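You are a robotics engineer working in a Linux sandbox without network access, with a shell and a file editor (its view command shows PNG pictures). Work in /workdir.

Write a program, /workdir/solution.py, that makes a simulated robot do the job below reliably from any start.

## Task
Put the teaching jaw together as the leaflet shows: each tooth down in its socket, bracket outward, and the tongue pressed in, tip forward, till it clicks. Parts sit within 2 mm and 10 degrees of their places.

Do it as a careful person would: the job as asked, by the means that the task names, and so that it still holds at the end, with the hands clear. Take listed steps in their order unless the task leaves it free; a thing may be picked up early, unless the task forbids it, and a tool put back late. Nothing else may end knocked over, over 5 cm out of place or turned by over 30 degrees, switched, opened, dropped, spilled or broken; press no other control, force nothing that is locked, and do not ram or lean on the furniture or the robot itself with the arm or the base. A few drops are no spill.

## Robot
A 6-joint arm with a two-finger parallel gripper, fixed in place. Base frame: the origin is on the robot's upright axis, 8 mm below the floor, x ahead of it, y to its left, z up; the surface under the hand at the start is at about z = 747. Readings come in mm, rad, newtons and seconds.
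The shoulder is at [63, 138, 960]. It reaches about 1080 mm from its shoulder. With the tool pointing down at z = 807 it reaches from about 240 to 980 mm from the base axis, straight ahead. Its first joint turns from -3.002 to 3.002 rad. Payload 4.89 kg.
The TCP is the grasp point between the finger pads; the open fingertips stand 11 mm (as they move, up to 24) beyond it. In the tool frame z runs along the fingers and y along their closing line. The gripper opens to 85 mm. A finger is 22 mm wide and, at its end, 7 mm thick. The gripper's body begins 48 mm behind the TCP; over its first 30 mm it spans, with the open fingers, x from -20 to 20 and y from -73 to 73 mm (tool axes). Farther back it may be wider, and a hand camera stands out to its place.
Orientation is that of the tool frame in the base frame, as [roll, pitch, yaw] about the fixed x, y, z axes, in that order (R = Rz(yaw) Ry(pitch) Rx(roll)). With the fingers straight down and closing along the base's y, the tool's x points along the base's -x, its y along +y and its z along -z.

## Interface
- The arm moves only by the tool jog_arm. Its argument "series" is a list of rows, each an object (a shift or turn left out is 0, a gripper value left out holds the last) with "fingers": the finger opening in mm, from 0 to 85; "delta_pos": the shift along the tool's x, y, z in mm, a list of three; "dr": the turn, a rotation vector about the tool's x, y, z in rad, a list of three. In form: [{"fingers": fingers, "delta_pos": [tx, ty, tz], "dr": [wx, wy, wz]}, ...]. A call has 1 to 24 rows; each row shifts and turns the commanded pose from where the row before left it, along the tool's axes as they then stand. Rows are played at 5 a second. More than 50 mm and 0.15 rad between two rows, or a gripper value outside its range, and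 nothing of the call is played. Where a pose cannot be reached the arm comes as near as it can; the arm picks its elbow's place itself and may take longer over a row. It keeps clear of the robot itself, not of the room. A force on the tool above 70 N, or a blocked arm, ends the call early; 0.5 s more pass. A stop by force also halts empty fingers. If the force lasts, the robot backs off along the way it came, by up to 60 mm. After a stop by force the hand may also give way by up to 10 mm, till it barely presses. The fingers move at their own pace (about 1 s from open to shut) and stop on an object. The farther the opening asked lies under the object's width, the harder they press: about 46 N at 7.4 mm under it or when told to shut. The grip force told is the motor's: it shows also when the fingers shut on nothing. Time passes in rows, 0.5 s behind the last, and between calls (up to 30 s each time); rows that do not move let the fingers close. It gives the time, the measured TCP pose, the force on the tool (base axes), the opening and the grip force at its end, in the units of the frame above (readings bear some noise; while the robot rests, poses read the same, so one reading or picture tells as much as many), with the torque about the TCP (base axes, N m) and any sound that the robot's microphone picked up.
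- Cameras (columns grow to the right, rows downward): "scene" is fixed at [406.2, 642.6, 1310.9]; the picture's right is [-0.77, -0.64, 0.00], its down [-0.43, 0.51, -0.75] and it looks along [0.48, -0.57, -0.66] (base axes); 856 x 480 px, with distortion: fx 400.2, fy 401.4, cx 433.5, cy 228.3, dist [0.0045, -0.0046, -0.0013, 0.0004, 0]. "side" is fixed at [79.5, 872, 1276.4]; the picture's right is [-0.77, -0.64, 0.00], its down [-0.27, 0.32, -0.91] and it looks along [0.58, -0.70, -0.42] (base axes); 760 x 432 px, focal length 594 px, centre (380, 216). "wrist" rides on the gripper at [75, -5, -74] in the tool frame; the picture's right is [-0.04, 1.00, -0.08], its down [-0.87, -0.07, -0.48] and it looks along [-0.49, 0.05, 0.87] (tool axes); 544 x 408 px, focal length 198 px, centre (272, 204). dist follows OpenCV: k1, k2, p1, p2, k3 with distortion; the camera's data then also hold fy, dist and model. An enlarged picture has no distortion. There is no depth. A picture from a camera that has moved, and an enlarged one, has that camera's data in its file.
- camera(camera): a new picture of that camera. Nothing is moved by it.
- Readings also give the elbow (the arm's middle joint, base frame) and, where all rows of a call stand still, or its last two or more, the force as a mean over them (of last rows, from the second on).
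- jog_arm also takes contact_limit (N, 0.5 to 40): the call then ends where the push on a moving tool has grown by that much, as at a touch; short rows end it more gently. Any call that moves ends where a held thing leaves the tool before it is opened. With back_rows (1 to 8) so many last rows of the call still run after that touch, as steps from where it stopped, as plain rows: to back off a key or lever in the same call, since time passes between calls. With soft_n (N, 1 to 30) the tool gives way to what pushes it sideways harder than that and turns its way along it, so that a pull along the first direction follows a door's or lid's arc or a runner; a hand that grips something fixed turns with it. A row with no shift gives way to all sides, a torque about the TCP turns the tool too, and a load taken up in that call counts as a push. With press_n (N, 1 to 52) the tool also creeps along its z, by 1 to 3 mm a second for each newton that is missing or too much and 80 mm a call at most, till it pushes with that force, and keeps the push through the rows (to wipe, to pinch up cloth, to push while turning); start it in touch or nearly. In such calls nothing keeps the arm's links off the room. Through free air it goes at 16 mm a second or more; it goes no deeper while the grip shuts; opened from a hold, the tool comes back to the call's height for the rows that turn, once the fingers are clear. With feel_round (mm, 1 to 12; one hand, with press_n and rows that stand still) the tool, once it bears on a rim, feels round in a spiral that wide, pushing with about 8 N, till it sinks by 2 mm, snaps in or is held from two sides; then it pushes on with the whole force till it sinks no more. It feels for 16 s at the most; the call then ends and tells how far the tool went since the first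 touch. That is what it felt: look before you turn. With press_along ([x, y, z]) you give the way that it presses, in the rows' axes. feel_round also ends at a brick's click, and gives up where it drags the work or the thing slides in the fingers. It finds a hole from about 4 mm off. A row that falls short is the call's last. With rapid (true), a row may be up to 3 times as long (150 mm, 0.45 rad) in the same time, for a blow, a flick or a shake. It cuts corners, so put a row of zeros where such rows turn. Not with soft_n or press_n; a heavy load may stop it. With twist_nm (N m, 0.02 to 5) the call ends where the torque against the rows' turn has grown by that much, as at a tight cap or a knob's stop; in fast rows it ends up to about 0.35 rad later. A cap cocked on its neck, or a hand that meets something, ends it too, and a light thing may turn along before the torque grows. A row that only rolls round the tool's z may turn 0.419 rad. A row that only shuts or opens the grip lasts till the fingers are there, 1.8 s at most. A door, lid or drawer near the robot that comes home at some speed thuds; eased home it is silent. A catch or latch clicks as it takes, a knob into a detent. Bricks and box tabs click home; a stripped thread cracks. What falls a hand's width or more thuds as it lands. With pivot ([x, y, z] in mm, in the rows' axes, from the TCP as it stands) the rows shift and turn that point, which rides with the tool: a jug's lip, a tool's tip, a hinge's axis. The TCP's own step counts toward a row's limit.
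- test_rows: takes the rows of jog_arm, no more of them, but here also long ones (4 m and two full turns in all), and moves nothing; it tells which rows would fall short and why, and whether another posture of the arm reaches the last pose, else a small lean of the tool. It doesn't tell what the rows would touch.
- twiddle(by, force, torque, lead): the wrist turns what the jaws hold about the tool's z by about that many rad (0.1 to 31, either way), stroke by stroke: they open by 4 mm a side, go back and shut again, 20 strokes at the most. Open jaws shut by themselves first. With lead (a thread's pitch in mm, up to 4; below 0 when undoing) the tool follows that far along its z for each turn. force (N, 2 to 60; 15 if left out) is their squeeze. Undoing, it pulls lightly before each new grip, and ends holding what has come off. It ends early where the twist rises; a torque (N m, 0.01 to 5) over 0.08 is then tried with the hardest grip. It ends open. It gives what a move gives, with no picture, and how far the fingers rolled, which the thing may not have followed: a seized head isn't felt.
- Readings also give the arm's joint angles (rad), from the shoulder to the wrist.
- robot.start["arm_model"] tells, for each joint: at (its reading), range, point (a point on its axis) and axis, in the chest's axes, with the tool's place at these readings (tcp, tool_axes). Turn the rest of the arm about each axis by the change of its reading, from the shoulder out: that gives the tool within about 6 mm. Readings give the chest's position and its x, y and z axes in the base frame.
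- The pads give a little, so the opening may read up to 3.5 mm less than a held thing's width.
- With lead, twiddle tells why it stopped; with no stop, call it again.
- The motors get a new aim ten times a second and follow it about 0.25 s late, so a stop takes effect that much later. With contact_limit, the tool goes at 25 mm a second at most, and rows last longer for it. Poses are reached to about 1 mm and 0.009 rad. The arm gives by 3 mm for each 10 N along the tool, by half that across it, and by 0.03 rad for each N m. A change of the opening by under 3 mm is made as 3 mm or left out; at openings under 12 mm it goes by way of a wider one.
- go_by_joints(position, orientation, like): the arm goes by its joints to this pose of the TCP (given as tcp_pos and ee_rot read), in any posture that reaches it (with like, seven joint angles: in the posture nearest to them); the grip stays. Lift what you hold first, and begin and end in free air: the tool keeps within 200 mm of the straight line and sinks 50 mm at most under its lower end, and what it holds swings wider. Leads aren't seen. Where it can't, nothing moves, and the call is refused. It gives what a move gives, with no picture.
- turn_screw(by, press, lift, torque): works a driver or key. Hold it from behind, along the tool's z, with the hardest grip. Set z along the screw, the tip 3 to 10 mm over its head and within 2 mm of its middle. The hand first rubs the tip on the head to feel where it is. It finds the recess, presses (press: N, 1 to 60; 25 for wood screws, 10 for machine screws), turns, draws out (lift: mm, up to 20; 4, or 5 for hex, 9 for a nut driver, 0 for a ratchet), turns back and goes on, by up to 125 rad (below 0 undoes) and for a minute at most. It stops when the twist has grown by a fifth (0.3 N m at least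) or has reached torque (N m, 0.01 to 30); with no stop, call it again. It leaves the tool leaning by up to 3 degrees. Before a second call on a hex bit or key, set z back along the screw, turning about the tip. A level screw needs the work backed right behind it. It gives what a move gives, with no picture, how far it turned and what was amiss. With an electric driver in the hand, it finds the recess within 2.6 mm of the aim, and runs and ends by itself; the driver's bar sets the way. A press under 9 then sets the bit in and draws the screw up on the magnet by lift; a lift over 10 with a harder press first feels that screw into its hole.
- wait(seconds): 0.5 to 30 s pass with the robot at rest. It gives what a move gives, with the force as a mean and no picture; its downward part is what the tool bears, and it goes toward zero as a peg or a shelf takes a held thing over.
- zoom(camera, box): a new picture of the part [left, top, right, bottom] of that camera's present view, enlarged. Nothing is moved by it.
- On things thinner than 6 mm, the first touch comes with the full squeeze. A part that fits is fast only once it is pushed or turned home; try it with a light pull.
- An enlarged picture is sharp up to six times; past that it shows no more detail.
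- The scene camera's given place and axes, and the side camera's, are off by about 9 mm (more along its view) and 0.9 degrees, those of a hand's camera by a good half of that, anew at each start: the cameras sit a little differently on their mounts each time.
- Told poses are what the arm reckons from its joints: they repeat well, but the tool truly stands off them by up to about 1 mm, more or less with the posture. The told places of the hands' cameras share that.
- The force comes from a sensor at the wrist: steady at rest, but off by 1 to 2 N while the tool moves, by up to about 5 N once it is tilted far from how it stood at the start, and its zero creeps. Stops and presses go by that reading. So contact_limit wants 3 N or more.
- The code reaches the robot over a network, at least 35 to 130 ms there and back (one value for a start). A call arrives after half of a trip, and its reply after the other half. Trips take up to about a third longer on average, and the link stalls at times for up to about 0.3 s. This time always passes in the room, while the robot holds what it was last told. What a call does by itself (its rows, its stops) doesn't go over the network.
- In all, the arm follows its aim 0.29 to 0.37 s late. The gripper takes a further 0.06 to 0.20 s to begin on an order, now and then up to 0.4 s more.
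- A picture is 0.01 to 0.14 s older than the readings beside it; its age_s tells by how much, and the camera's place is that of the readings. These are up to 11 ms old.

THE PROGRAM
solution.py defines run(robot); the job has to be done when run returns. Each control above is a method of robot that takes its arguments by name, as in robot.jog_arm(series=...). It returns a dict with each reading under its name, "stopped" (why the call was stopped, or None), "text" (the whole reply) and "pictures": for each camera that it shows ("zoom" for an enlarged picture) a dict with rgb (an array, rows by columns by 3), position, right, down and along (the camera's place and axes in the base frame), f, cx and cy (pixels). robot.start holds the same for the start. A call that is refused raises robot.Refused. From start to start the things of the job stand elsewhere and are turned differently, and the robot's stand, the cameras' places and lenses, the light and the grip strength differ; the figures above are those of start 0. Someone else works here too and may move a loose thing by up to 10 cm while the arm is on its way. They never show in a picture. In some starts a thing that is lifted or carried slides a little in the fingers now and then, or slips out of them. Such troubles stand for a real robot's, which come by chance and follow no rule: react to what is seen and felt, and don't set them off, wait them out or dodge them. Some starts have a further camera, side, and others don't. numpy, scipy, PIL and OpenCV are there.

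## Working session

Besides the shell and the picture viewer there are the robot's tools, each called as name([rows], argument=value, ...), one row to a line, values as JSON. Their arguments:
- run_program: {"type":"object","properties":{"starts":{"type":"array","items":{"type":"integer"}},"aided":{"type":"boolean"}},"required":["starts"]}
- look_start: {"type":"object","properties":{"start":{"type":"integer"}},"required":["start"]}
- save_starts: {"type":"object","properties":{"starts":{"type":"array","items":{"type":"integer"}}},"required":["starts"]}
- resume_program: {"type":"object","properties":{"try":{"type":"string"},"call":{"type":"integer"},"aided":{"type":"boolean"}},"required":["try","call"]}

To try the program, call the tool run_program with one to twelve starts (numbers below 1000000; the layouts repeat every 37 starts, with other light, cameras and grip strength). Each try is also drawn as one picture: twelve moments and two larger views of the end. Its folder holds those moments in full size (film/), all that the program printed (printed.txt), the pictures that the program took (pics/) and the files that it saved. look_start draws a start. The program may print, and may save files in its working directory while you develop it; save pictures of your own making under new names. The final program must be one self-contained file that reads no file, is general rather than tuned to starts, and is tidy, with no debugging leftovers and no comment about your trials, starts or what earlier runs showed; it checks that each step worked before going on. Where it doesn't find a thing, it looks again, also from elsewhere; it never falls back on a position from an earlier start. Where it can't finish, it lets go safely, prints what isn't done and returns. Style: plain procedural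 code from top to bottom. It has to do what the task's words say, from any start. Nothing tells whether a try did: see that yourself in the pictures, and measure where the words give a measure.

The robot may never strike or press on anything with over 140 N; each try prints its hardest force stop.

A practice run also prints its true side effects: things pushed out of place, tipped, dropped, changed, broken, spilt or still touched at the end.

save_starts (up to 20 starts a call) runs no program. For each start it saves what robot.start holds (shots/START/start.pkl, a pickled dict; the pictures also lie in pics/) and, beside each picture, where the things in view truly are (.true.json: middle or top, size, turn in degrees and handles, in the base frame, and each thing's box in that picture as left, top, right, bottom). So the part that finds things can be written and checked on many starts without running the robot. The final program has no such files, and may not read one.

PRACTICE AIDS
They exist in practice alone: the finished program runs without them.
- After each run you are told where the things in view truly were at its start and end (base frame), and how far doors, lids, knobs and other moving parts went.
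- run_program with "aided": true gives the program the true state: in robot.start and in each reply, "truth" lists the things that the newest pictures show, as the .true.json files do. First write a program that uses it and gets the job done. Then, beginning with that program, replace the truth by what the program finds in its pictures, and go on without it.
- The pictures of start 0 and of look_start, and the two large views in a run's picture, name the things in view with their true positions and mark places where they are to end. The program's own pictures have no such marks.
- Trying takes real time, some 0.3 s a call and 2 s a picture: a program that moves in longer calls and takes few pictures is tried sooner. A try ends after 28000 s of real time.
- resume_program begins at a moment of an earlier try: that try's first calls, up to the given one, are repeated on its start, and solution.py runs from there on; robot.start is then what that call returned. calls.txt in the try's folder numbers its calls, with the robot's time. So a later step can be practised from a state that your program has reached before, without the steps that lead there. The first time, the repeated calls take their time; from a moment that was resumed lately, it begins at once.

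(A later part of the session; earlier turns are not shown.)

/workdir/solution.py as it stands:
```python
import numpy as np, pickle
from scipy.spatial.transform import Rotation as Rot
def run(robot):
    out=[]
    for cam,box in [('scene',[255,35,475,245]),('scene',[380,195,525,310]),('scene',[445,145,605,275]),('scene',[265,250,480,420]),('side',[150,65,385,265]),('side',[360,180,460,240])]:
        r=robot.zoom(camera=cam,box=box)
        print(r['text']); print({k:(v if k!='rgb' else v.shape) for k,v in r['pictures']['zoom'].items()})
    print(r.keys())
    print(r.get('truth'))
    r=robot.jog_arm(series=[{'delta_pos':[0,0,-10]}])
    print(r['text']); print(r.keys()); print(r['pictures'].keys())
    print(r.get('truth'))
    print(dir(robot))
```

View /workdir/runs/004_start0/pics/001_zoom.png

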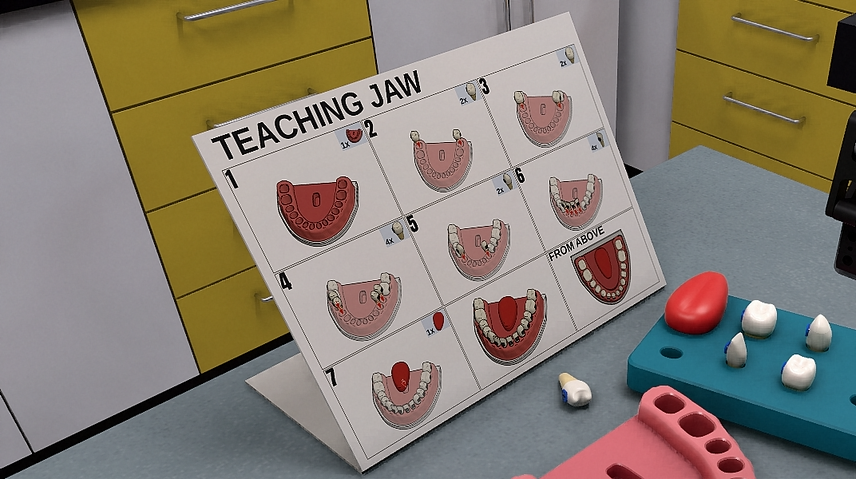

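View /workdir/runs/004_start0/pics/002_zoom.png

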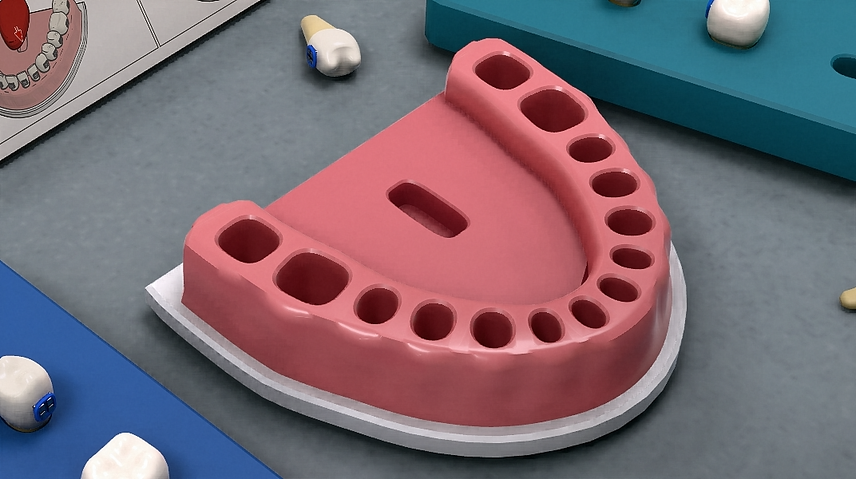

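View /workdir/runs/004_start0/pics/003_zoom.png

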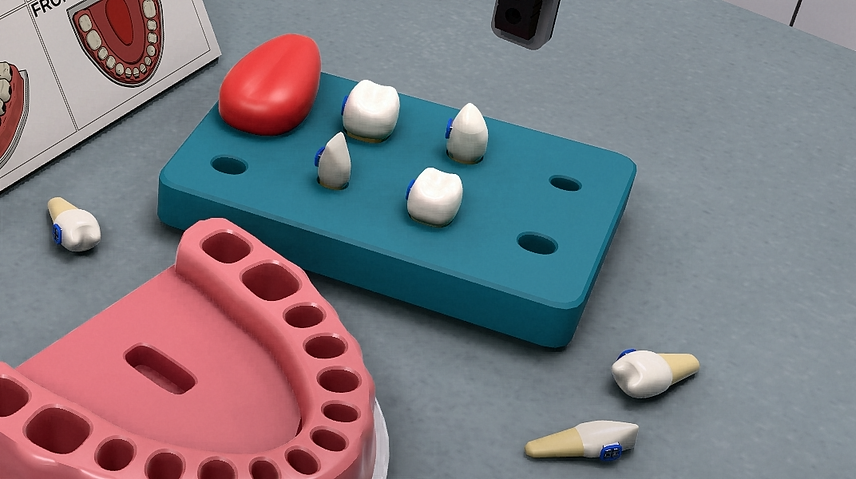

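View /workdir/runs/004_start0/pics/004_zoom.png

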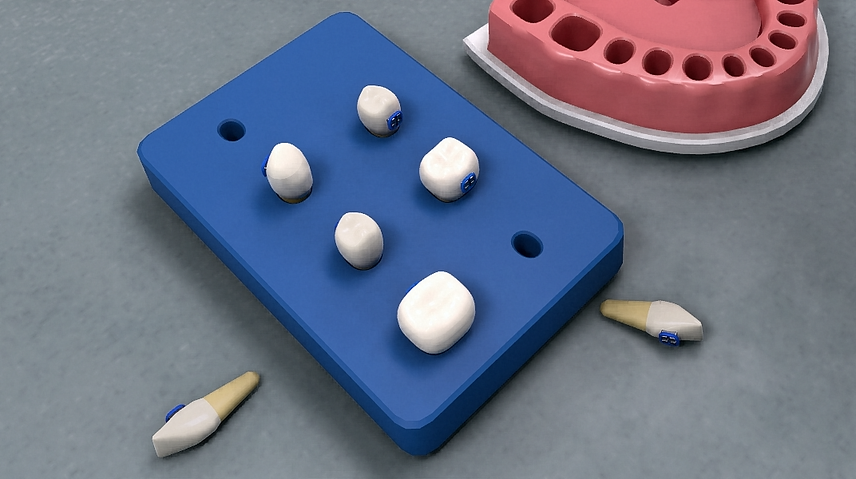

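View /workdir/runs/004_start0/film.png

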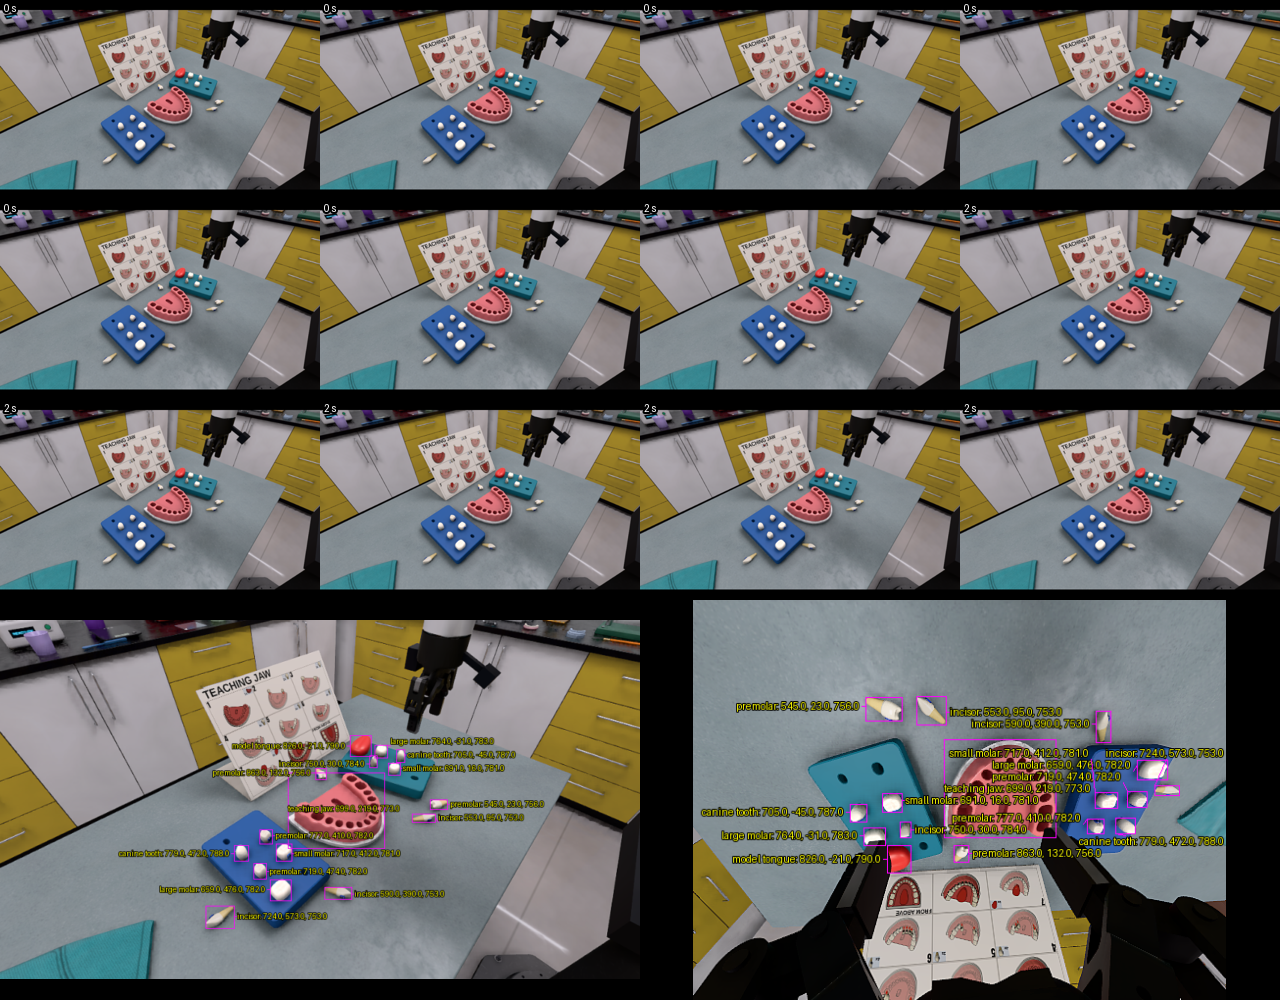

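```bash
cd /workdir; mkdir -p tmp; cat > mont.py <<'E'
import sys,cv2,numpy as np
def mont(files,out,cols=3,w=640,labels=None):
    ims=[]
    for i,f in enumerate(files):
        im=cv2.imread(f) if isinstance(f,str) else f
        im=cv2.resize(im,(w,int(im.shape[0]*w/im.shape[1])),interpolation=cv2.INTER_AREA if im.shape[1]>w else cv2.INTER_CUBIC)
        lab=labels[i] if labels else (f[-28:] if isinstance(f,str) else str(i))
        cv2.putText(im,str(lab),(3,14),0,0.45,(0,255,255),1)
        ims.append(im)
    h=max(i.shape[0] for i in ims)
    ims=[np.pad(i,((0,h-i.shape[0]),(0,0),(0,0))) for i in ims]
    while len(ims)%cols: ims.append(np.zeros_like(ims[0]))
    cv2.imwrite(out,np.vstack([np.hstack(ims[i:i+cols]) for i in range(0,len(ims),cols)]))
if __name__=='__main__':
    mont(sys.argv[4:],sys.argv[1],int(sys.argv[2]),int(sys.argv[3]))
E
python3 mont.py tmp/a.png 3 640 shots/{2,3,6,7,9,16,19,23,29,30,33,36}/pics/000_scene.png
```

```text
(no output)
```

View /workdir/tmp/a.png

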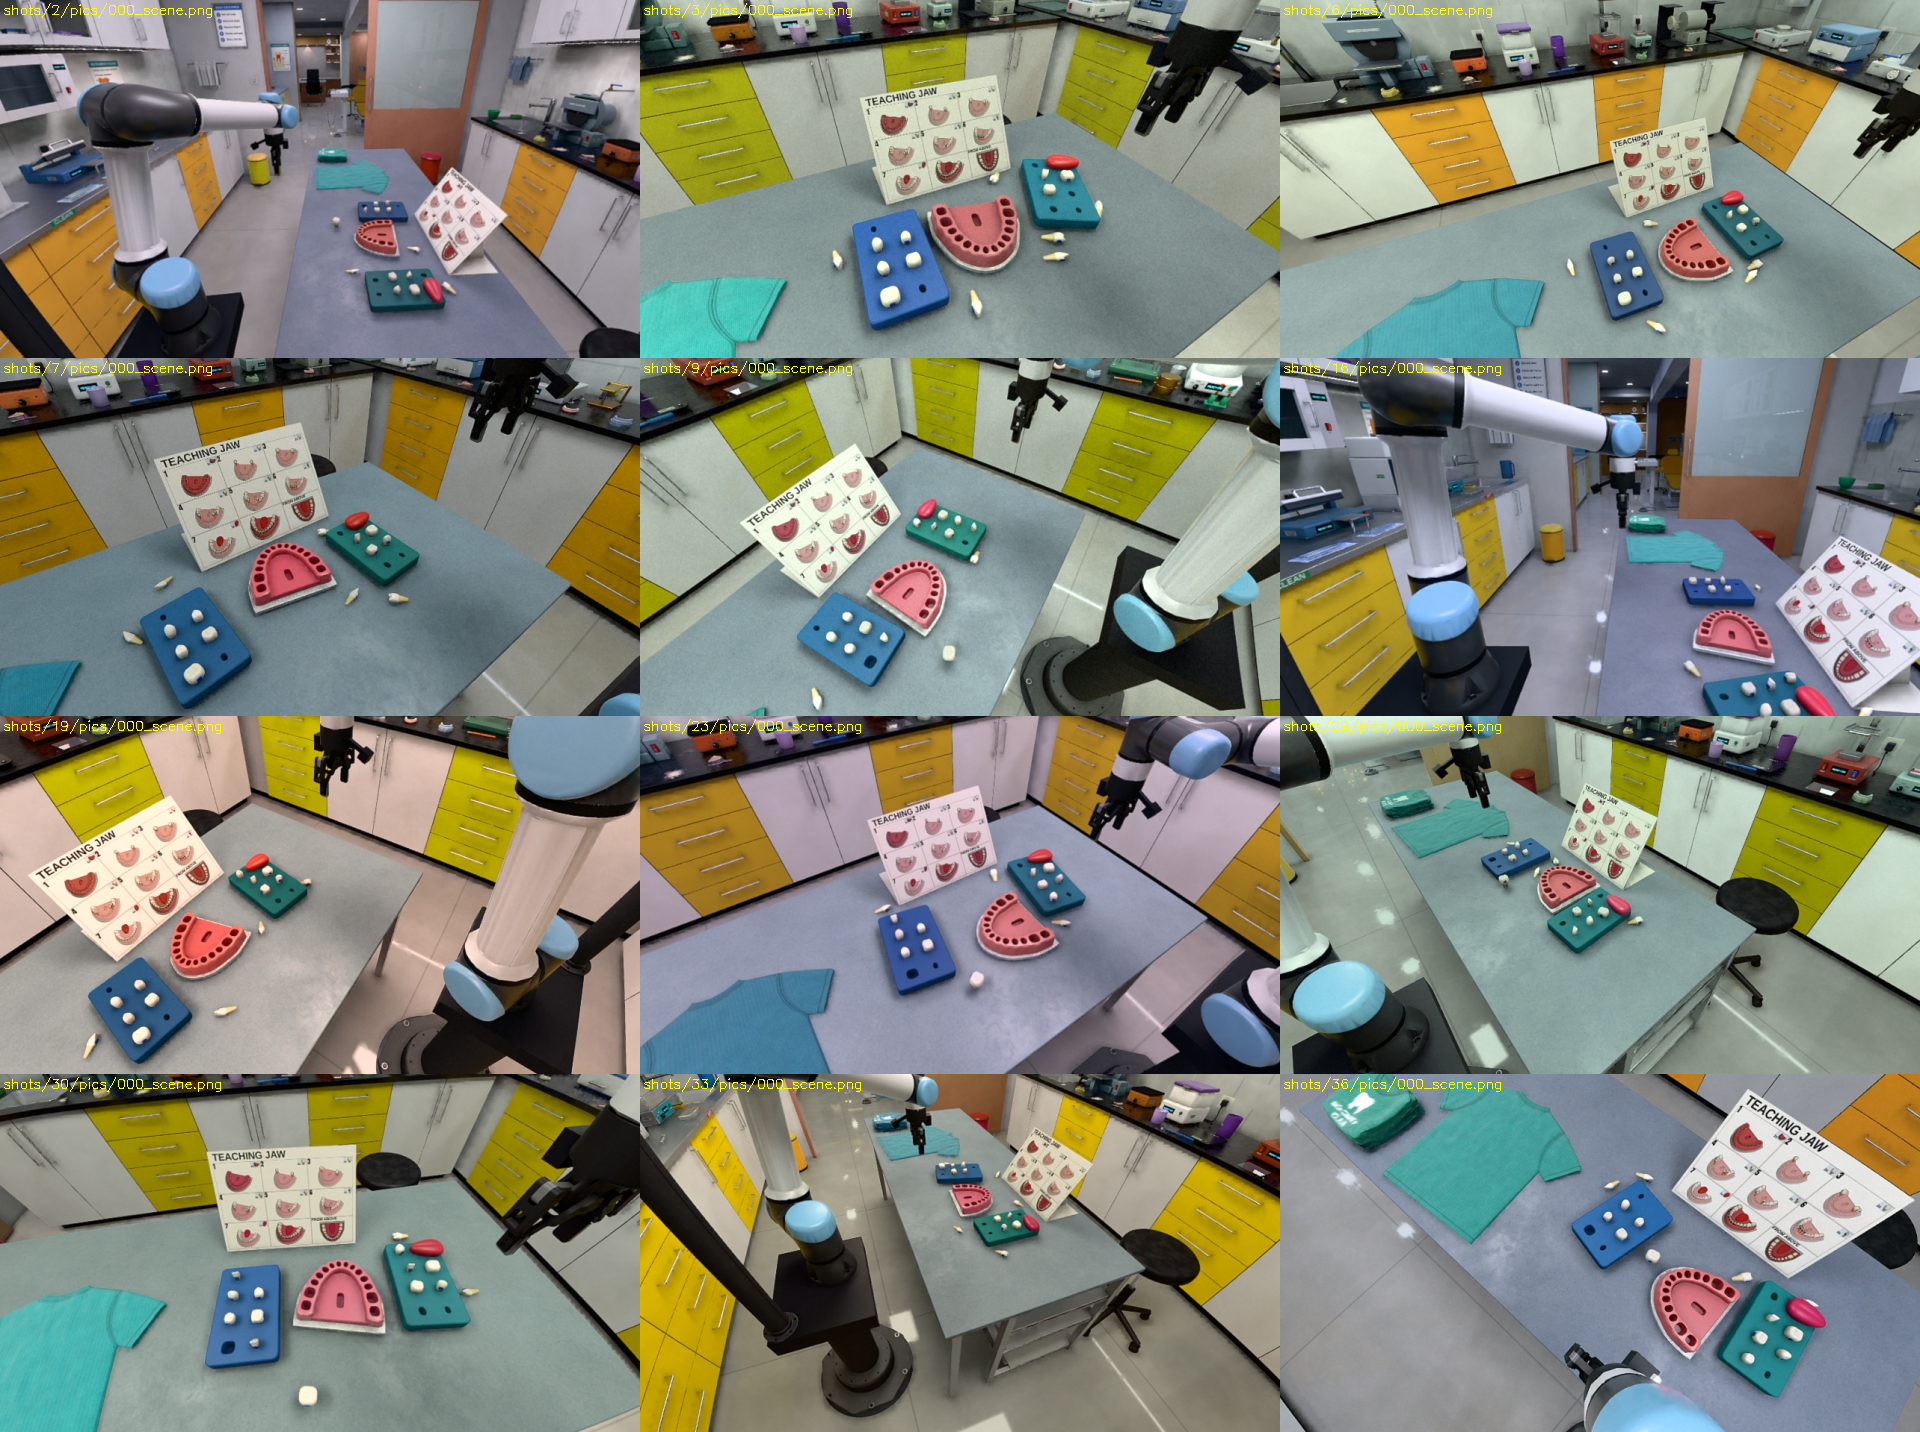

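```bash
cd /workdir; mkdir -p src; cat > src/base0.py <<'E'
import numpy as np, cv2, pickle, time
from scipy.spatial.transform import Rotation as Rot
from types import SimpleNamespace
S = SimpleNamespace()
DOWN = np.diag([-1.0, 1.0, -1.0])
def unit(v):
    v = np.asarray(v, float); return v / np.linalg.norm(v)
def rotv(v): return cv2.Rodrigues(np.asarray(v, float))[0]
def logr(R): return Rot.from_matrix(R).as_rotvec()
def rotz(a): return rotv([0, 0, a])
def roty(a): return rotv([0, a, 0])
def rotx(a): return rotv([a, 0, 0])
def pose(R, p):
    T = np.eye(4); T[:3, :3] = R; T[:3, 3] = p; return T
def inv(T): return pose(T[:3, :3].T, -T[:3, :3].T @ T[:3, 3])
def app(T, p): return np.asarray(p, float) @ T[:3, :3].T + T[:3, 3]
def wrap(a): return (a + np.pi) % (2 * np.pi) - np.pi
BASE = np.array([60.0, 0, 960]); A2, A3, D4, D5, D6 = 425.0, 392.0, 134.0, 100.0, 242.0
def fk(q):
    R1 = rotz(q[0]); R2 = R1 @ roty(q[1]); R3 = R2 @ roty(q[2]); R4 = R3 @ roty(-q[3])
    R = R4 @ rotx(np.pi / 2 - q[4]) @ rotz(-q[5]) @ DOWN
    return pose(R, BASE + A2 * R2[:, 2] + A3 * R3[:, 2] + D4 * R1[:, 1] + D5 * R4[:, 0] + D6 * R[:, 2])
def ik(T):
    R = T[:3, :3]; P = T[:3, 3] - D6 * R[:, 2] - BASE
    r = np.hypot(P[0], P[1])
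    if r < D4 + 40: return None
    q1 = np.arctan2(P[1], P[0]) - np.arcsin(D4 / r)
    R1 = rotz(q1); z = R1.T @ R[:, 2]; P = R1.T @ P
    pitch = np.arctan2(-z[0], -z[2]); side = np.arcsin(z[1])
    wx, wz = P[0] - D5 * np.cos(pitch), P[2] + D5 * np.sin(pitch)
    c = (wx * wx + wz * wz - A2 ** 2 - A3 ** 2) / (2 * A2 * A3)
    if abs(c) > 0.9993: return None
    q3 = np.arccos(c); q2 = np.arctan2(wx, wz) - np.arctan2(A3 * np.sin(q3), A2 + A3 * c)
    M = (R1 @ roty(pitch) @ rotx(side)).T @ R @ DOWN
    return np.array([q1, q2, q3, q2 + q3 - pitch, np.pi / 2 - side, -np.arctan2(M[1, 0], M[0, 0])])
def note(r):
    S.last = r
    S.T = pose(Rot.from_euler('xyz', r['ee_rot']).as_matrix(), r['tcp_pos'])
    S.q = np.delete(np.array(r['joint angles']), 2)
    return r
def begin(robot):
    S.robot = robot; note(robot.start); S.shots = []
    w = robot.start['pictures'].get('wrist') or robot.camera(camera='wrist')['pictures']['wrist']
    S.w = w
    S.X = inv(S.T) @ campose(w)
def campose(p): return pose(np.column_stack([p['right'], p['down'], p['along']]), p['position'])
def rows_for(T0, Ts, fingers=None):
    rows = []
    for T in Ts:
        D = inv(T0) @ T
        row = {'delta_pos': [float(x) for x in D[:3, 3]], 'dr': [float(x) for x in logr(D[:3, :3])]}
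        if fingers is not None: row['fingers'] = float(fingers)
        rows.append(row); T0 = T
    return rows
def between(T0, T1, step=45, turn=0.13):
    q0, q1 = ik(T0), ik(T1)
    n = int(max(np.linalg.norm(T1[:3, 3] - T0[:3, 3]) / step, 0)) + 1
    while True:
        Ts = [pose(fk(q0 + (q1 - q0) * t)[:3, :3], T0[:3, 3] + (T1[:3, 3] - T0[:3, 3]) * t) for t in np.linspace(0, 1, n + 1)]
        m = max(np.linalg.norm(logr(a[:3, :3].T @ b[:3, :3])) for a, b in zip(Ts, Ts[1:]))
        if m <= turn: return Ts[1:]
        n = int(n * m / turn) + 1
def play(rows, **kw):
    for i in range(0, len(rows), 24):
        r = note(S.robot.jog_arm(series=rows[i:i + 24], **kw))
        if r['stopped']: print('stopped:', r['stopped']); break
    return r
def move(*Ts, fingers=None, step=45, turn=0.13, **kw):
    path = []; T0 = S.T
    for T in Ts:
        path += between(T0, T, step, turn); T0 = T
    return play(rows_for(S.T, path, fingers), **kw)
def grip(w): return play([{'fingers': float(w)}])
def up(T, d): return pose(T[:3, :3], T[:3, 3] + [0, 0, d])
def tool(yaw, lean=0, lean_dir=0):
    """tool z leans towards lean_dir"""
    return rotv(np.array([np.sin(lean_dir), -np.cos(lean_dir), 0]) * lean) @ rotz(yaw) @ DOWN
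def zoom_at(p, half, cam='wrist', tag=''):
    if cam == 'wrist': C = S.T @ S.X; w = S.w
    else: w = S.cams[cam]; C = campose(w)
    c = app(inv(C), p); H, W = w['rgb'].shape[:2]
    u, v = w['f'] * c[0] / c[2] + w['cx'], w['f'] * c[1] / c[2] + w['cy']
    h = min(max(w['f'] * half / c[2], H / 12), H / 2); b = h * W / H
    u = np.clip(u, b, W - b); v = np.clip(v, h, H - h)
    box = [int(round(x)) for x in (u - b, v - h, u + b, v + h)]
    r = S.robot.zoom(camera=cam, box=box)
    pic = r['pictures']['zoom']; pic['T'] = S.T.copy(); pic['tag'] = tag; pic['cam'] = cam; pic['box'] = box; pic['truth'] = r.get('truth'); pic['opening']=S.last['opening']
    S.shots.append(pic); return pic
def dump():
    for p in S.shots: p['png'] = cv2.imencode('.png', p.pop('rgb')[:, :, ::-1])[1]
    pickle.dump({'shots': S.shots, 'X': S.X}, open('shots.pkl', 'wb'))
def show(tag=''):
    r = S.last
    print(tag, r['time'], r['tcp_pos'], r['ee_rot'], 'F', r['force'], 'M', r['moment'], 'op', r['opening'], r['gripper_force'], r['stopped'], [l for l in r['text'].split('\n') if l.split(':')[0] not in ('time','tcp_pos','ee_rot','force','moment','opening','gripper_force','joint angles','elbow','chest position','chest axes',"joints allow a turn about the tool's z of")])
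E
cat > src/e1.py <<'E'
def view(p, dist, yaw, lean, lean_dir, half, tag, aim=0.25):
    R = tool(yaw, lean, lean_dir)
    d = R @ np.array([-np.sin(aim), 0, np.cos(aim)])
    T = pose(R, np.asarray(p) - d * dist - R @ S.X[:3, 3])
    q = ik(T)
    if q is None or abs(q[5]) > 2.9: print('no ik', tag); return
    move(T); print(tag, np.round(S.T[:3, 3] - T[:3, 3], 2), np.round(logr(S.T[:3,:3] @ T[:3,:3].T), 4), np.round(S.q - q, 3), np.round(fk(S.q)[:3,3]-S.T[:3,3],1))
    zoom_at(p, half, tag=tag)
def run(robot):
    begin(robot); S.cams = robot.start['pictures']
    tr = robot.start['truth']
    jaw = np.array(tr[0]['centre']) + [0, 0, 20]
    for yaw in (-2.4, -1.2, 0, 1.2, 2.4):
        view(jaw, 230, yaw, 0, 0, 115, 'jaw', 0.15)
    view(jaw, 230, 1.57, 0.6, 1.57, 115, 'jaw', 0.15)
    view(jaw, 230, 0, 0.6, 0, 115, 'jaw', 0.15)
    view(jaw, 230, -1.57, 0.6, -1.57, 115, 'jaw', 0.15)
    view(jaw, 330, 0, 0, 0, 115, 'jaw', 0.0)
    view(jaw, 160, 0, 0, 0, 115, 'jaw', 0.0)
    for d in ([40,60,0],[40,-60,0],[-40,40,0],[-40,-40,0]): zoom_at(jaw+d, 45, tag='jawpart')
    view([950,230,880], 330, 0, 0.8, 0, 170, 'leaf', 0.2)
    for d in ([30,70,60],[30,-70,60],[-30,70,-60],[-30,-70,-60]): zoom_at(np.array([950,230,880])+d, 70, tag='leaf')
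    dump()
E
cat src/base0.py src/e1.py > solution.py
```

```text
(no output)
```

run_program(starts=[0], aided=true)

```text
start 0: the program ran to its end; ended at 36 s after 30 calls; force stops 0; side effects: none; picture: runs/005_start0/film.png
truly, at the start (base frame, mm): teaching jaw middle [699.0, 219.0, 773.0], turned -95.0 degrees; incisor middle [590.0, 390.0, 753.0], turned -133.0 degrees; incisor middle [724.0, 573.0, 753.0], turned 113.0 degrees; incisor middle [553.0, 95.0, 753.0], turned -109.0 degrees; incisor middle [750.0, 30.0, 784.0], turned 94.0 degrees; canine tooth middle [779.0, 472.0, 788.0], turned 117.0 degrees; canine tooth middle [705.0, -45.0, 787.0], turned 112.0 degrees; premolar middle [719.0, 474.0, 782.0], turned 88.0 degrees; premolar middle [545.0, 23.0, 756.0], turned 38.0 degrees; premolar middle [777.0, 410.0, 782.0], turned -86.0 degrees; premolar middle [863.0, 132.0, 756.0], turned 125.0 degrees; large molar middle [659.0, 476.0, 782.0], turned 88.0 degrees; large molar middle [764.0, -31.0, 783.0], turned 112.0 degrees; small molar middle [691.0, 16.0, 781.0], turned 103.0 degrees; small molar middle [717.0, 412.0, 781.0], turned -88.0 degrees; model tongue middle [826.0, -21.0, 790.0], turned 13.0 degrees
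truly, at the end (base frame, mm): teaching jaw middle [699.0, 219.0, 773.0], turned -95.0 degrees; incisor middle [590.0, 390.0, 753.0], turned -133.0 degrees; incisor middle [724.0, 573.0, 753.0], turned 113.0 degrees; incisor middle [553.0, 95.0, 753.0], turned -109.0 degrees; incisor middle [750.0, 30.0, 784.0], turned 94.0 degrees; canine tooth middle [779.0, 472.0, 788.0], turned 117.0 degrees; canine tooth middle [705.0, -45.0, 787.0], turned 112.0 degrees; premolar middle [719.0, 474.0, 782.0], turned 88.0 degrees; premolar middle [545.0, 23.0, 756.0], turned 38.0 degrees; premolar middle [777.0, 410.0, 782.0], turned -86.0 degrees; premolar middle [863.0, 132.0, 756.0], turned 125.0 degrees; large molar middle [659.0, 476.0, 782.0], turned 88.0 degrees; large molar middle [764.0, -31.0, 783.0], turned 112.0 degrees; small molar middle [691.0, 16.0, 781.0], turned 103.0 degrees; small molar middle [717.0, 412.0, 781.0], turned -88.0 degrees; model tongue middle [826.0, -21.0, 790.0], turned 13.0 degrees
jaw [-0.15 -0.42  0.38] [ 0.0006  0.0046 -0.0046] [-0.002 -0.    -0.005 -0.008  0.     0.003] [ 0.5 -0.7  1.1]
jaw [ 0.25 -0.12 -0.02] [-0.0005 -0.0041  0.0064] [-0.    -0.002  0.002  0.003  0.    -0.006] [-0.3  0.1  0.7]
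jaw [-0.13  0.73  0.68] [-0.0006 -0.002  -0.0036] [ 0.001 -0.001  0.     0.001  0.     0.005] [ 0.1 -0.1  0.1]
jaw [ 0.01 -0.36 -0.42] [ 0.0017 -0.0013  0.0046] [-0.    -0.001  0.003  0.005  0.    -0.006] [-0.   0.2 -0.2]
jaw [ 0.27 -0.01 -0.62] [ 0.0011  0.0017 -0.0034] [-0.001  0.002  0.    -0.    -0.002  0.002] [-0.4 -0.  -0.5]
jaw [-0.08  0.49  0.73] [ 0.     -0.0005  0.0043] [ 0.     0.    -0.002 -0.006  0.001 -0.005] [-0.4 -0.4 -0.5]
jaw [-0.41  0.03 -0.17] [-0.003   0.001  -0.0016] [ 0.003 -0.001 -0.    -0.003  0.005  0.002] [-0.3  0.3  0.6]
jaw [-0.33  0.4  -0.37] [-0.004   0.0005 -0.0009] [ 0.001  0.002 -0.002 -0.004  0.001  0.003] [0.1 0.1 0.1]
jaw [ 1.   -0.67  0.29] [ 0.0016 -0.002  -0.0016] [-0.002  0.001  0.     0.002 -0.002 -0.   ] [-0.  -0.3 -0.9]
jaw [-0.4   0.13 -0.51] [ 0.0016 -0.002  -0.0036] [-0.    -0.001  0.004  0.005 -0.002  0.004] [-0.   0.2  0.1]
leaf [-0.25 -0.27  0.15] [0.0032 0.003  0.0017] [-0.002 -0.002 -0.001 -0.004 -0.007 -0.   ] [0.3 0.2 0.8]
```

```bash
cd /workdir; ls runs/005_start0 runs/005_start0/pics | head -30; python3 mont.py tmp/a.png 3 544 runs/005_start0/pics/0{01,03,06,09,10,11,12,13,15}_zoom.png; python3 mont.py tmp/b.png 2 544 runs/005_start0/pics/0{16,17,18,19}_zoom.png
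```

```text
runs/005_start0:
calls.txt
film
film.png
pics
printed.txt
shots.pkl
solution.py

runs/005_start0/pics:
000_scene.json
000_scene.png
000_side.json
000_side.png
000_wrist.json
000_wrist.png
002_zoom.json
002_zoom.png
005_zoom.json
005_zoom.png
007_zoom.json
007_zoom.png
010_zoom.json
010_zoom.png
012_zoom.json
012_zoom.png
015_zoom.json
015_zoom.png
017_zoom.json
017_zoom.png[ WARN:0@0.007] global loadsave.cpp:275 findDecoder imread_('runs/005_start0/pics/001_zoom.png'): can't open/read file: check file path/integrity
Traceback (most recent call last):
  File "/workdir/mont.py", line 15, in <module>
    mont(sys.argv[4:],sys.argv[1],int(sys.argv[2]),int(sys.argv[3]))
    ~~~~^^^^^^^^^^^^^^^^^^^^^^^^^^^^^^^^^^^^^^^^^^^^^^^^^^^^^^^^^^^^
  File "/workdir/mont.py", line 6, in mont
    im=cv2.resize(im,(w,int(im.shape[0]*w/im.shape[1])),interpolation=cv2.INTER_AREA if im.shape[1]>w else cv2.INTER_CUBIC)
                            ^^^^^^^^
AttributeError: 'NoneType' object has no attribute 'shape'
[ WARN:0@0.008] global loadsave.cpp:275 findDecoder imread_('runs/005_start0/pics/016_zoom.png'): can't open/read file: check file path/integrity
Traceback (most recent call last):
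  File "/workdir/mont.py", line 15, in <module>
    mont(sys.argv[4:],sys.argv[1],int(sys.argv[2]),int(sys.argv[3]))
    ~~~~^^^^^^^^^^^^^^^^^^^^^^^^^^^^^^^^^^^^^^^^^^^^^^^^^^^^^^^^^^^^
  File "/workdir/mont.py", line 6, in mont
    im=cv2.resize(im,(w,int(im.shape[0]*w/im.shape[1])),interpolation=cv2.INTER_AREA if im.shape[1]>w else cv2.INTER_CUBIC)
                            ^^^^^^^^
AttributeError: 'NoneType' object has no attribute 'shape'
```

View /workdir/tmp/a.png

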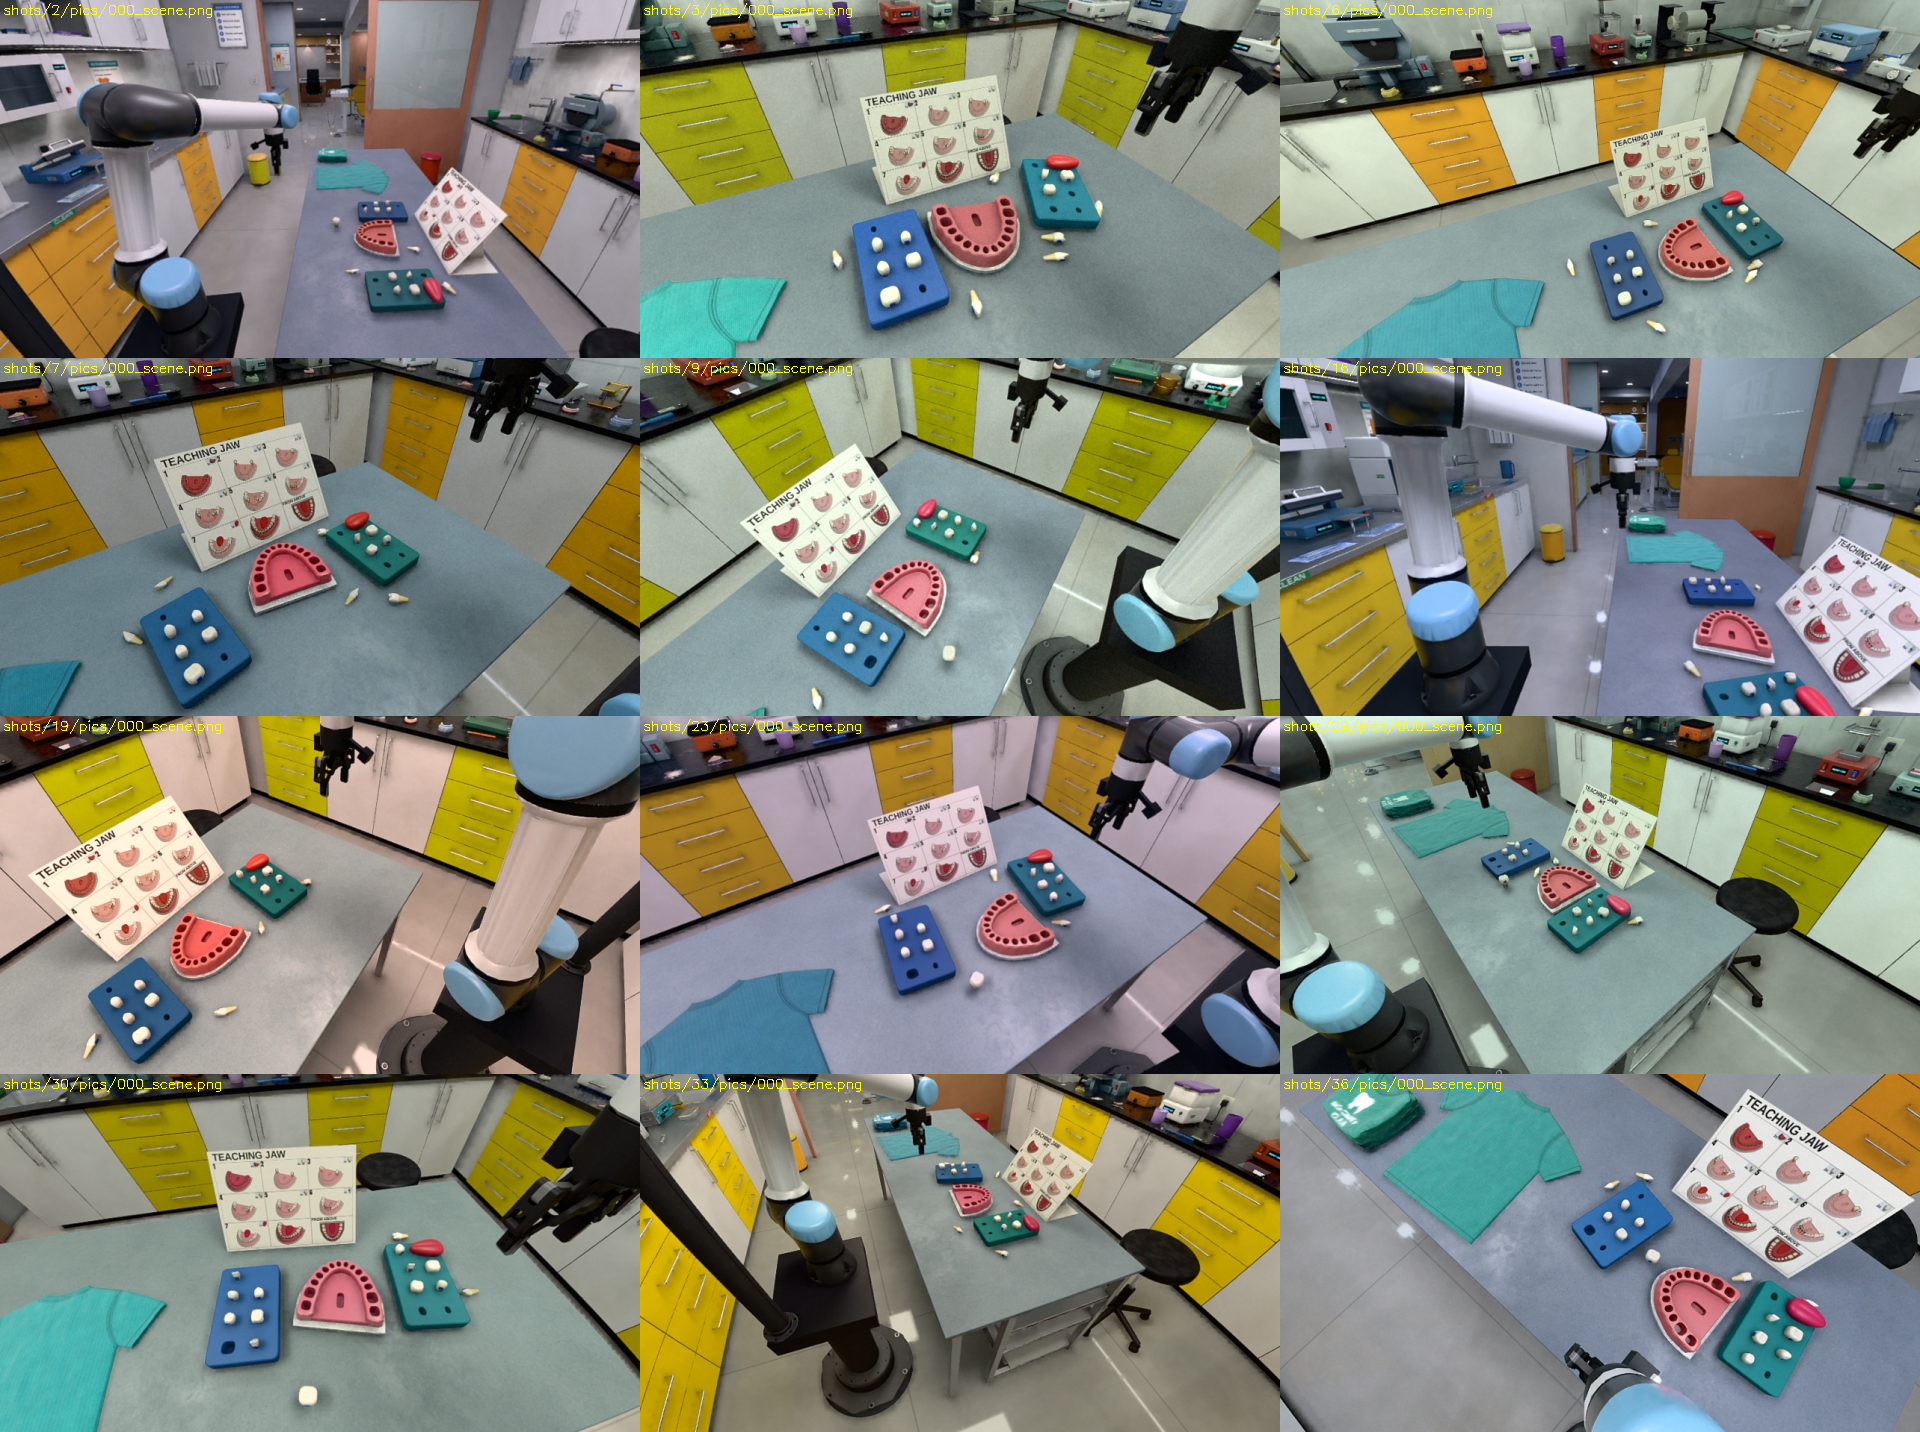

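View /workdir/tmp/b.png

```text
The path /workdir/tmp/b.png does not exist. Please provide a valid path.
```

```bash
cd /workdir; cat > sh.py <<'E'
import pickle,cv2,sys,glob,numpy as np
from mont import mont
def load(run):
    f=glob.glob(f'/workdir/runs/{int(run):03d}_*/shots.pkl')[0]
    d=pickle.load(open(f,'rb'))
    for p in d['shots']: p['rgb']=cv2.imdecode(p['png'],1)[:,:,::-1].copy()
    return d
if __name__=='__main__':
    d=load(sys.argv[1]); idx=eval('list(np.r_['+sys.argv[2]+'])')
    mont([d['shots'][i]['rgb'][:,:,::-1].copy() for i in idx],sys.argv[5] if len(sys.argv)>5 else 'tmp/a.png',int(sys.argv[3]),int(sys.argv[4]),[f"{i} {d['shots'][i].get('tag')}" for i in idx])
E
python3 sh.py 5 0,2,5,9,10,13,15,16,17 3 500
```

```text
(no output)
```

View /workdir/tmp/a.png

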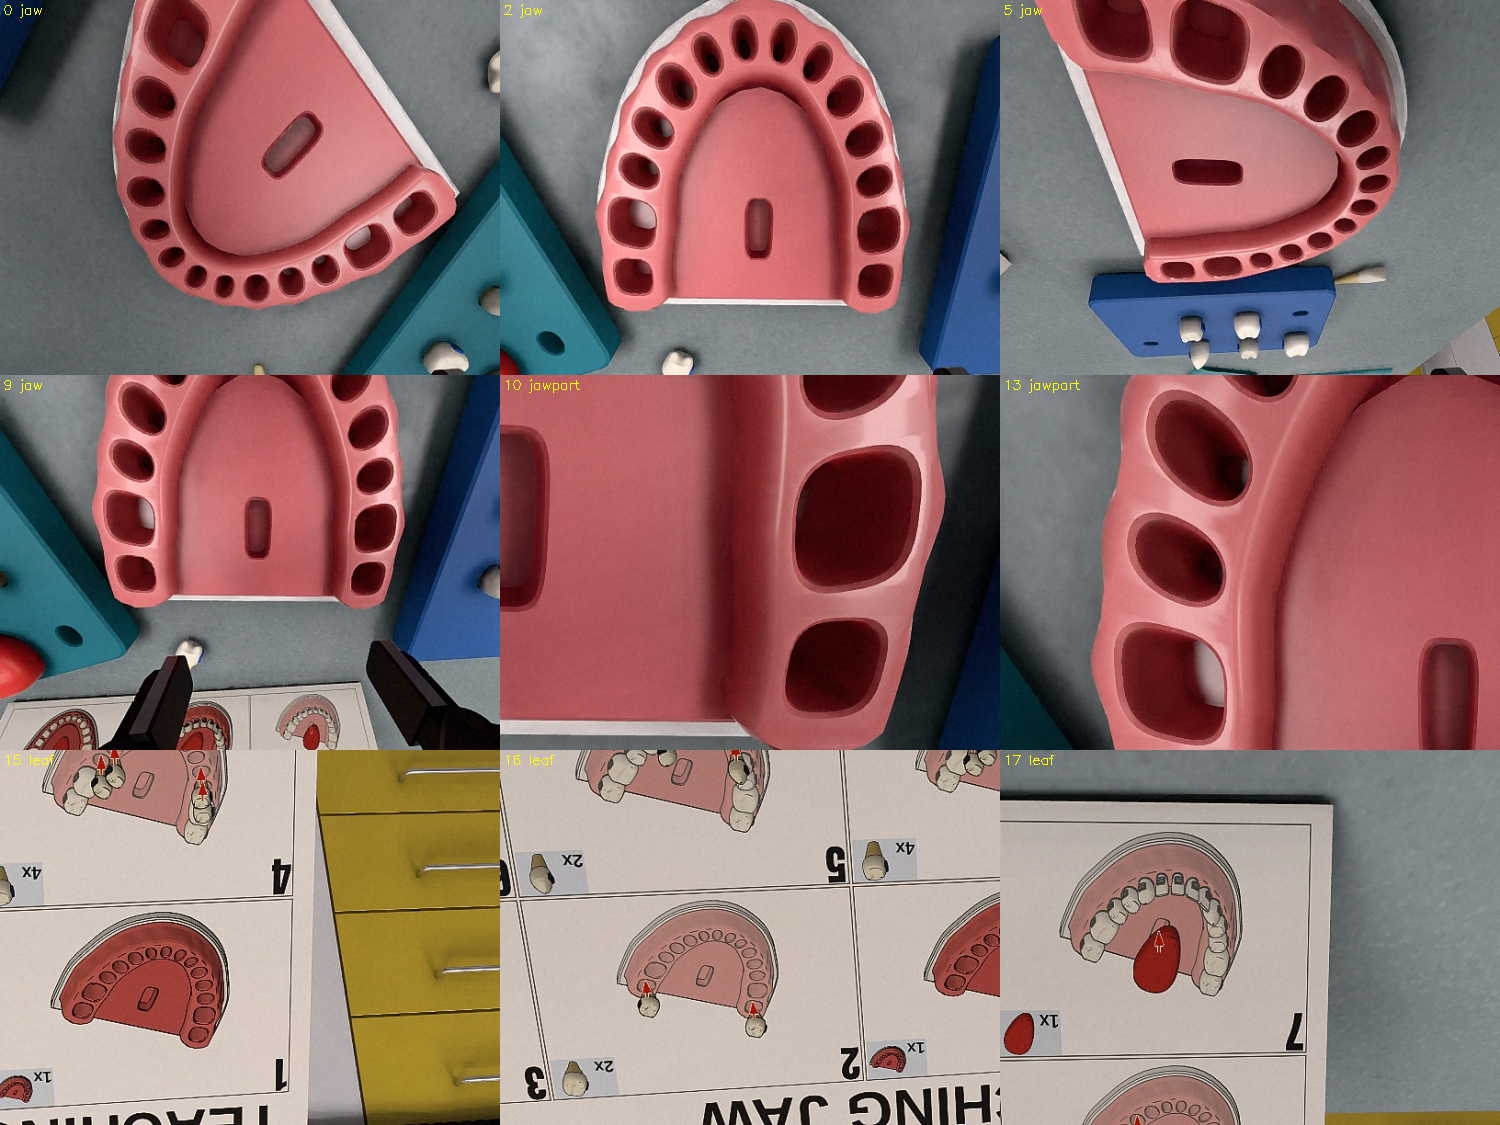

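```bash
cd /workdir; cat > src/e2.py <<'E'
def view(p, dist, yaw, lean, lean_dir, half, tag, aim=0.25):
    R = tool(yaw, lean, lean_dir)
    d = R @ np.array([-np.sin(aim), 0, np.cos(aim)])
    while True:
        T = pose(R, np.asarray(p) - d * dist - R @ S.X[:3, 3])
        if min(T[2,3], (T@S.X)[2,3]-15) > S.tz + 105: break
        dist += 5
    q = ik(T)
    if q is None or abs(q[5]) > 2.9 or max(T[0,3],(T@S.X)[0,3])>S.xmax: print('no ik', tag); return
    move(T)
    zoom_at(p, half, tag=tag)['target']=np.array(p)
def run(robot):
    begin(robot); S.cams = robot.start['pictures']
    tr = robot.start['truth']; S.tz = tr[0]['foot_top_z'][0]; S.xmax=790
    jaw = np.array(tr[0]['centre']) + [0, 0, 20]
    for yaw in (-2.4, -1.2, 0, 1.2, 2.4):
        view(jaw, 230, yaw, 0, 0, 105, 'jaw', 0.15)
    view(jaw, 230, 1.57, 0.6, 1.57, 105, 'jaw', 0.15)
    view(jaw, 230, 0, 0.6, 0, 105, 'jaw', 0.15)
    view(jaw, 230, -1.57, 0.6, -1.57, 105, 'jaw', 0.15)
    def pick(name, cond): return min([t for t in tr if t['name']==name and cond(t)], key=lambda t:t['centre'][0])
    for t in [pick('incisor',lambda t:t['tilt']>5), pick('canine tooth',lambda t:t['tilt']>5), pick('premolar',lambda t:t['tilt']>5), pick('large molar',lambda t:1), pick('small molar',lambda t:1), pick('premolar',lambda t:t['tilt']<5), pick('model tongue',lambda t:1)]:
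        p = np.array(t['centre']); h = 55 if 'tongue' in t['name'] else 32
        view(p, 150, 0, 0, 0, h, t['name'], 0.0)
        for yaw in (-2.2, -1.5, -0.75, 0, 0.75, 1.5, 2.2):
            lean = 0.3 if yaw in (-1.5,0,1.5) else 0
            view(p, 150, yaw, lean, yaw, h, t['name'], 0.8)
    dump()
E
cat src/base0.py src/e2.py > solution.py
```

```text
(no output)
```

run_program(starts=[11], aided=true)

```text
start 11: the program ran to its end; ended at 169 s after 114 calls; force stops 0; side effects: none; picture: runs/006_start11/film.png
truly, at the start (base frame, mm): teaching jaw middle [587.0, 322.0, 760.0], turned -89.0 degrees; incisor middle [780.0, 587.0, 741.0], turned 165.0 degrees; incisor middle [619.0, 645.0, 741.0], turned -130.0 degrees; incisor middle [450.0, 111.0, 741.0], turned -25.0 degrees; incisor middle [664.0, 105.0, 772.0], turned -110.0 degrees; canine tooth middle [643.0, 565.0, 775.0], turned -107.0 degrees; canine tooth middle [543.0, -23.0, 743.0], turned -7.0 degrees; premolar middle [584.0, 554.0, 770.0], turned 105.0 degrees; premolar middle [786.0, -32.0, 743.0], turned 66.0 degrees; premolar middle [655.0, 504.0, 770.0], turned 101.0 degrees; premolar middle [743.0, 216.0, 743.0], turned 43.0 degrees; large molar middle [421.0, 452.0, 760.0], turned 155.0 degrees; large molar middle [653.0, 43.0, 769.0], turned 80.0 degrees; small molar middle [605.0, 115.0, 768.0], turned 86.0 degrees; small molar middle [596.0, 493.0, 769.0], turned -68.0 degrees; model tongue middle [715.0, 28.0, 778.0], turned -10.0 degrees
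truly, at the end (base frame, mm): teaching jaw middle [587.0, 322.0, 760.0], turned -89.0 degrees; incisor middle [780.0, 587.0, 741.0], turned 165.0 degrees; incisor middle [619.0, 645.0, 741.0], turned -130.0 degrees; incisor middle [450.0, 111.0, 741.0], turned -25.0 degrees; incisor middle [664.0, 105.0, 772.0], turned -110.0 degrees; canine tooth middle [643.0, 565.0, 775.0], turned -107.0 degrees; canine tooth middle [543.0, -23.0, 743.0], turned -7.0 degrees; premolar middle [584.0, 554.0, 770.0], turned 105.0 degrees; premolar middle [786.0, -32.0, 743.0], turned 66.0 degrees; premolar middle [655.0, 504.0, 770.0], turned 101.0 degrees; premolar middle [743.0, 216.0, 743.0], turned 43.0 degrees; large molar middle [421.0, 452.0, 760.0], turned 155.0 degrees; large molar middle [653.0, 43.0, 769.0], turned 80.0 degrees; small molar middle [605.0, 115.0, 768.0], turned 86.0 degrees; small molar middle [596.0, 493.0, 769.0], turned -68.0 degrees; model tongue middle [715.0, 28.0, 778.0], turned -10.0 degrees
no ik incisor
no ik premolar
no ik premolar
no ik premolar
no ik premolar
no ik model tongue
no ik model tongue
no ik model tongue
```

```bash
cd /workdir; python3 sh.py 6 8,10,12,15,17,19,23,25,31,33,35,37,39,41,47,49,51,52,53,55 4 400
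```

```text
(no output)
```

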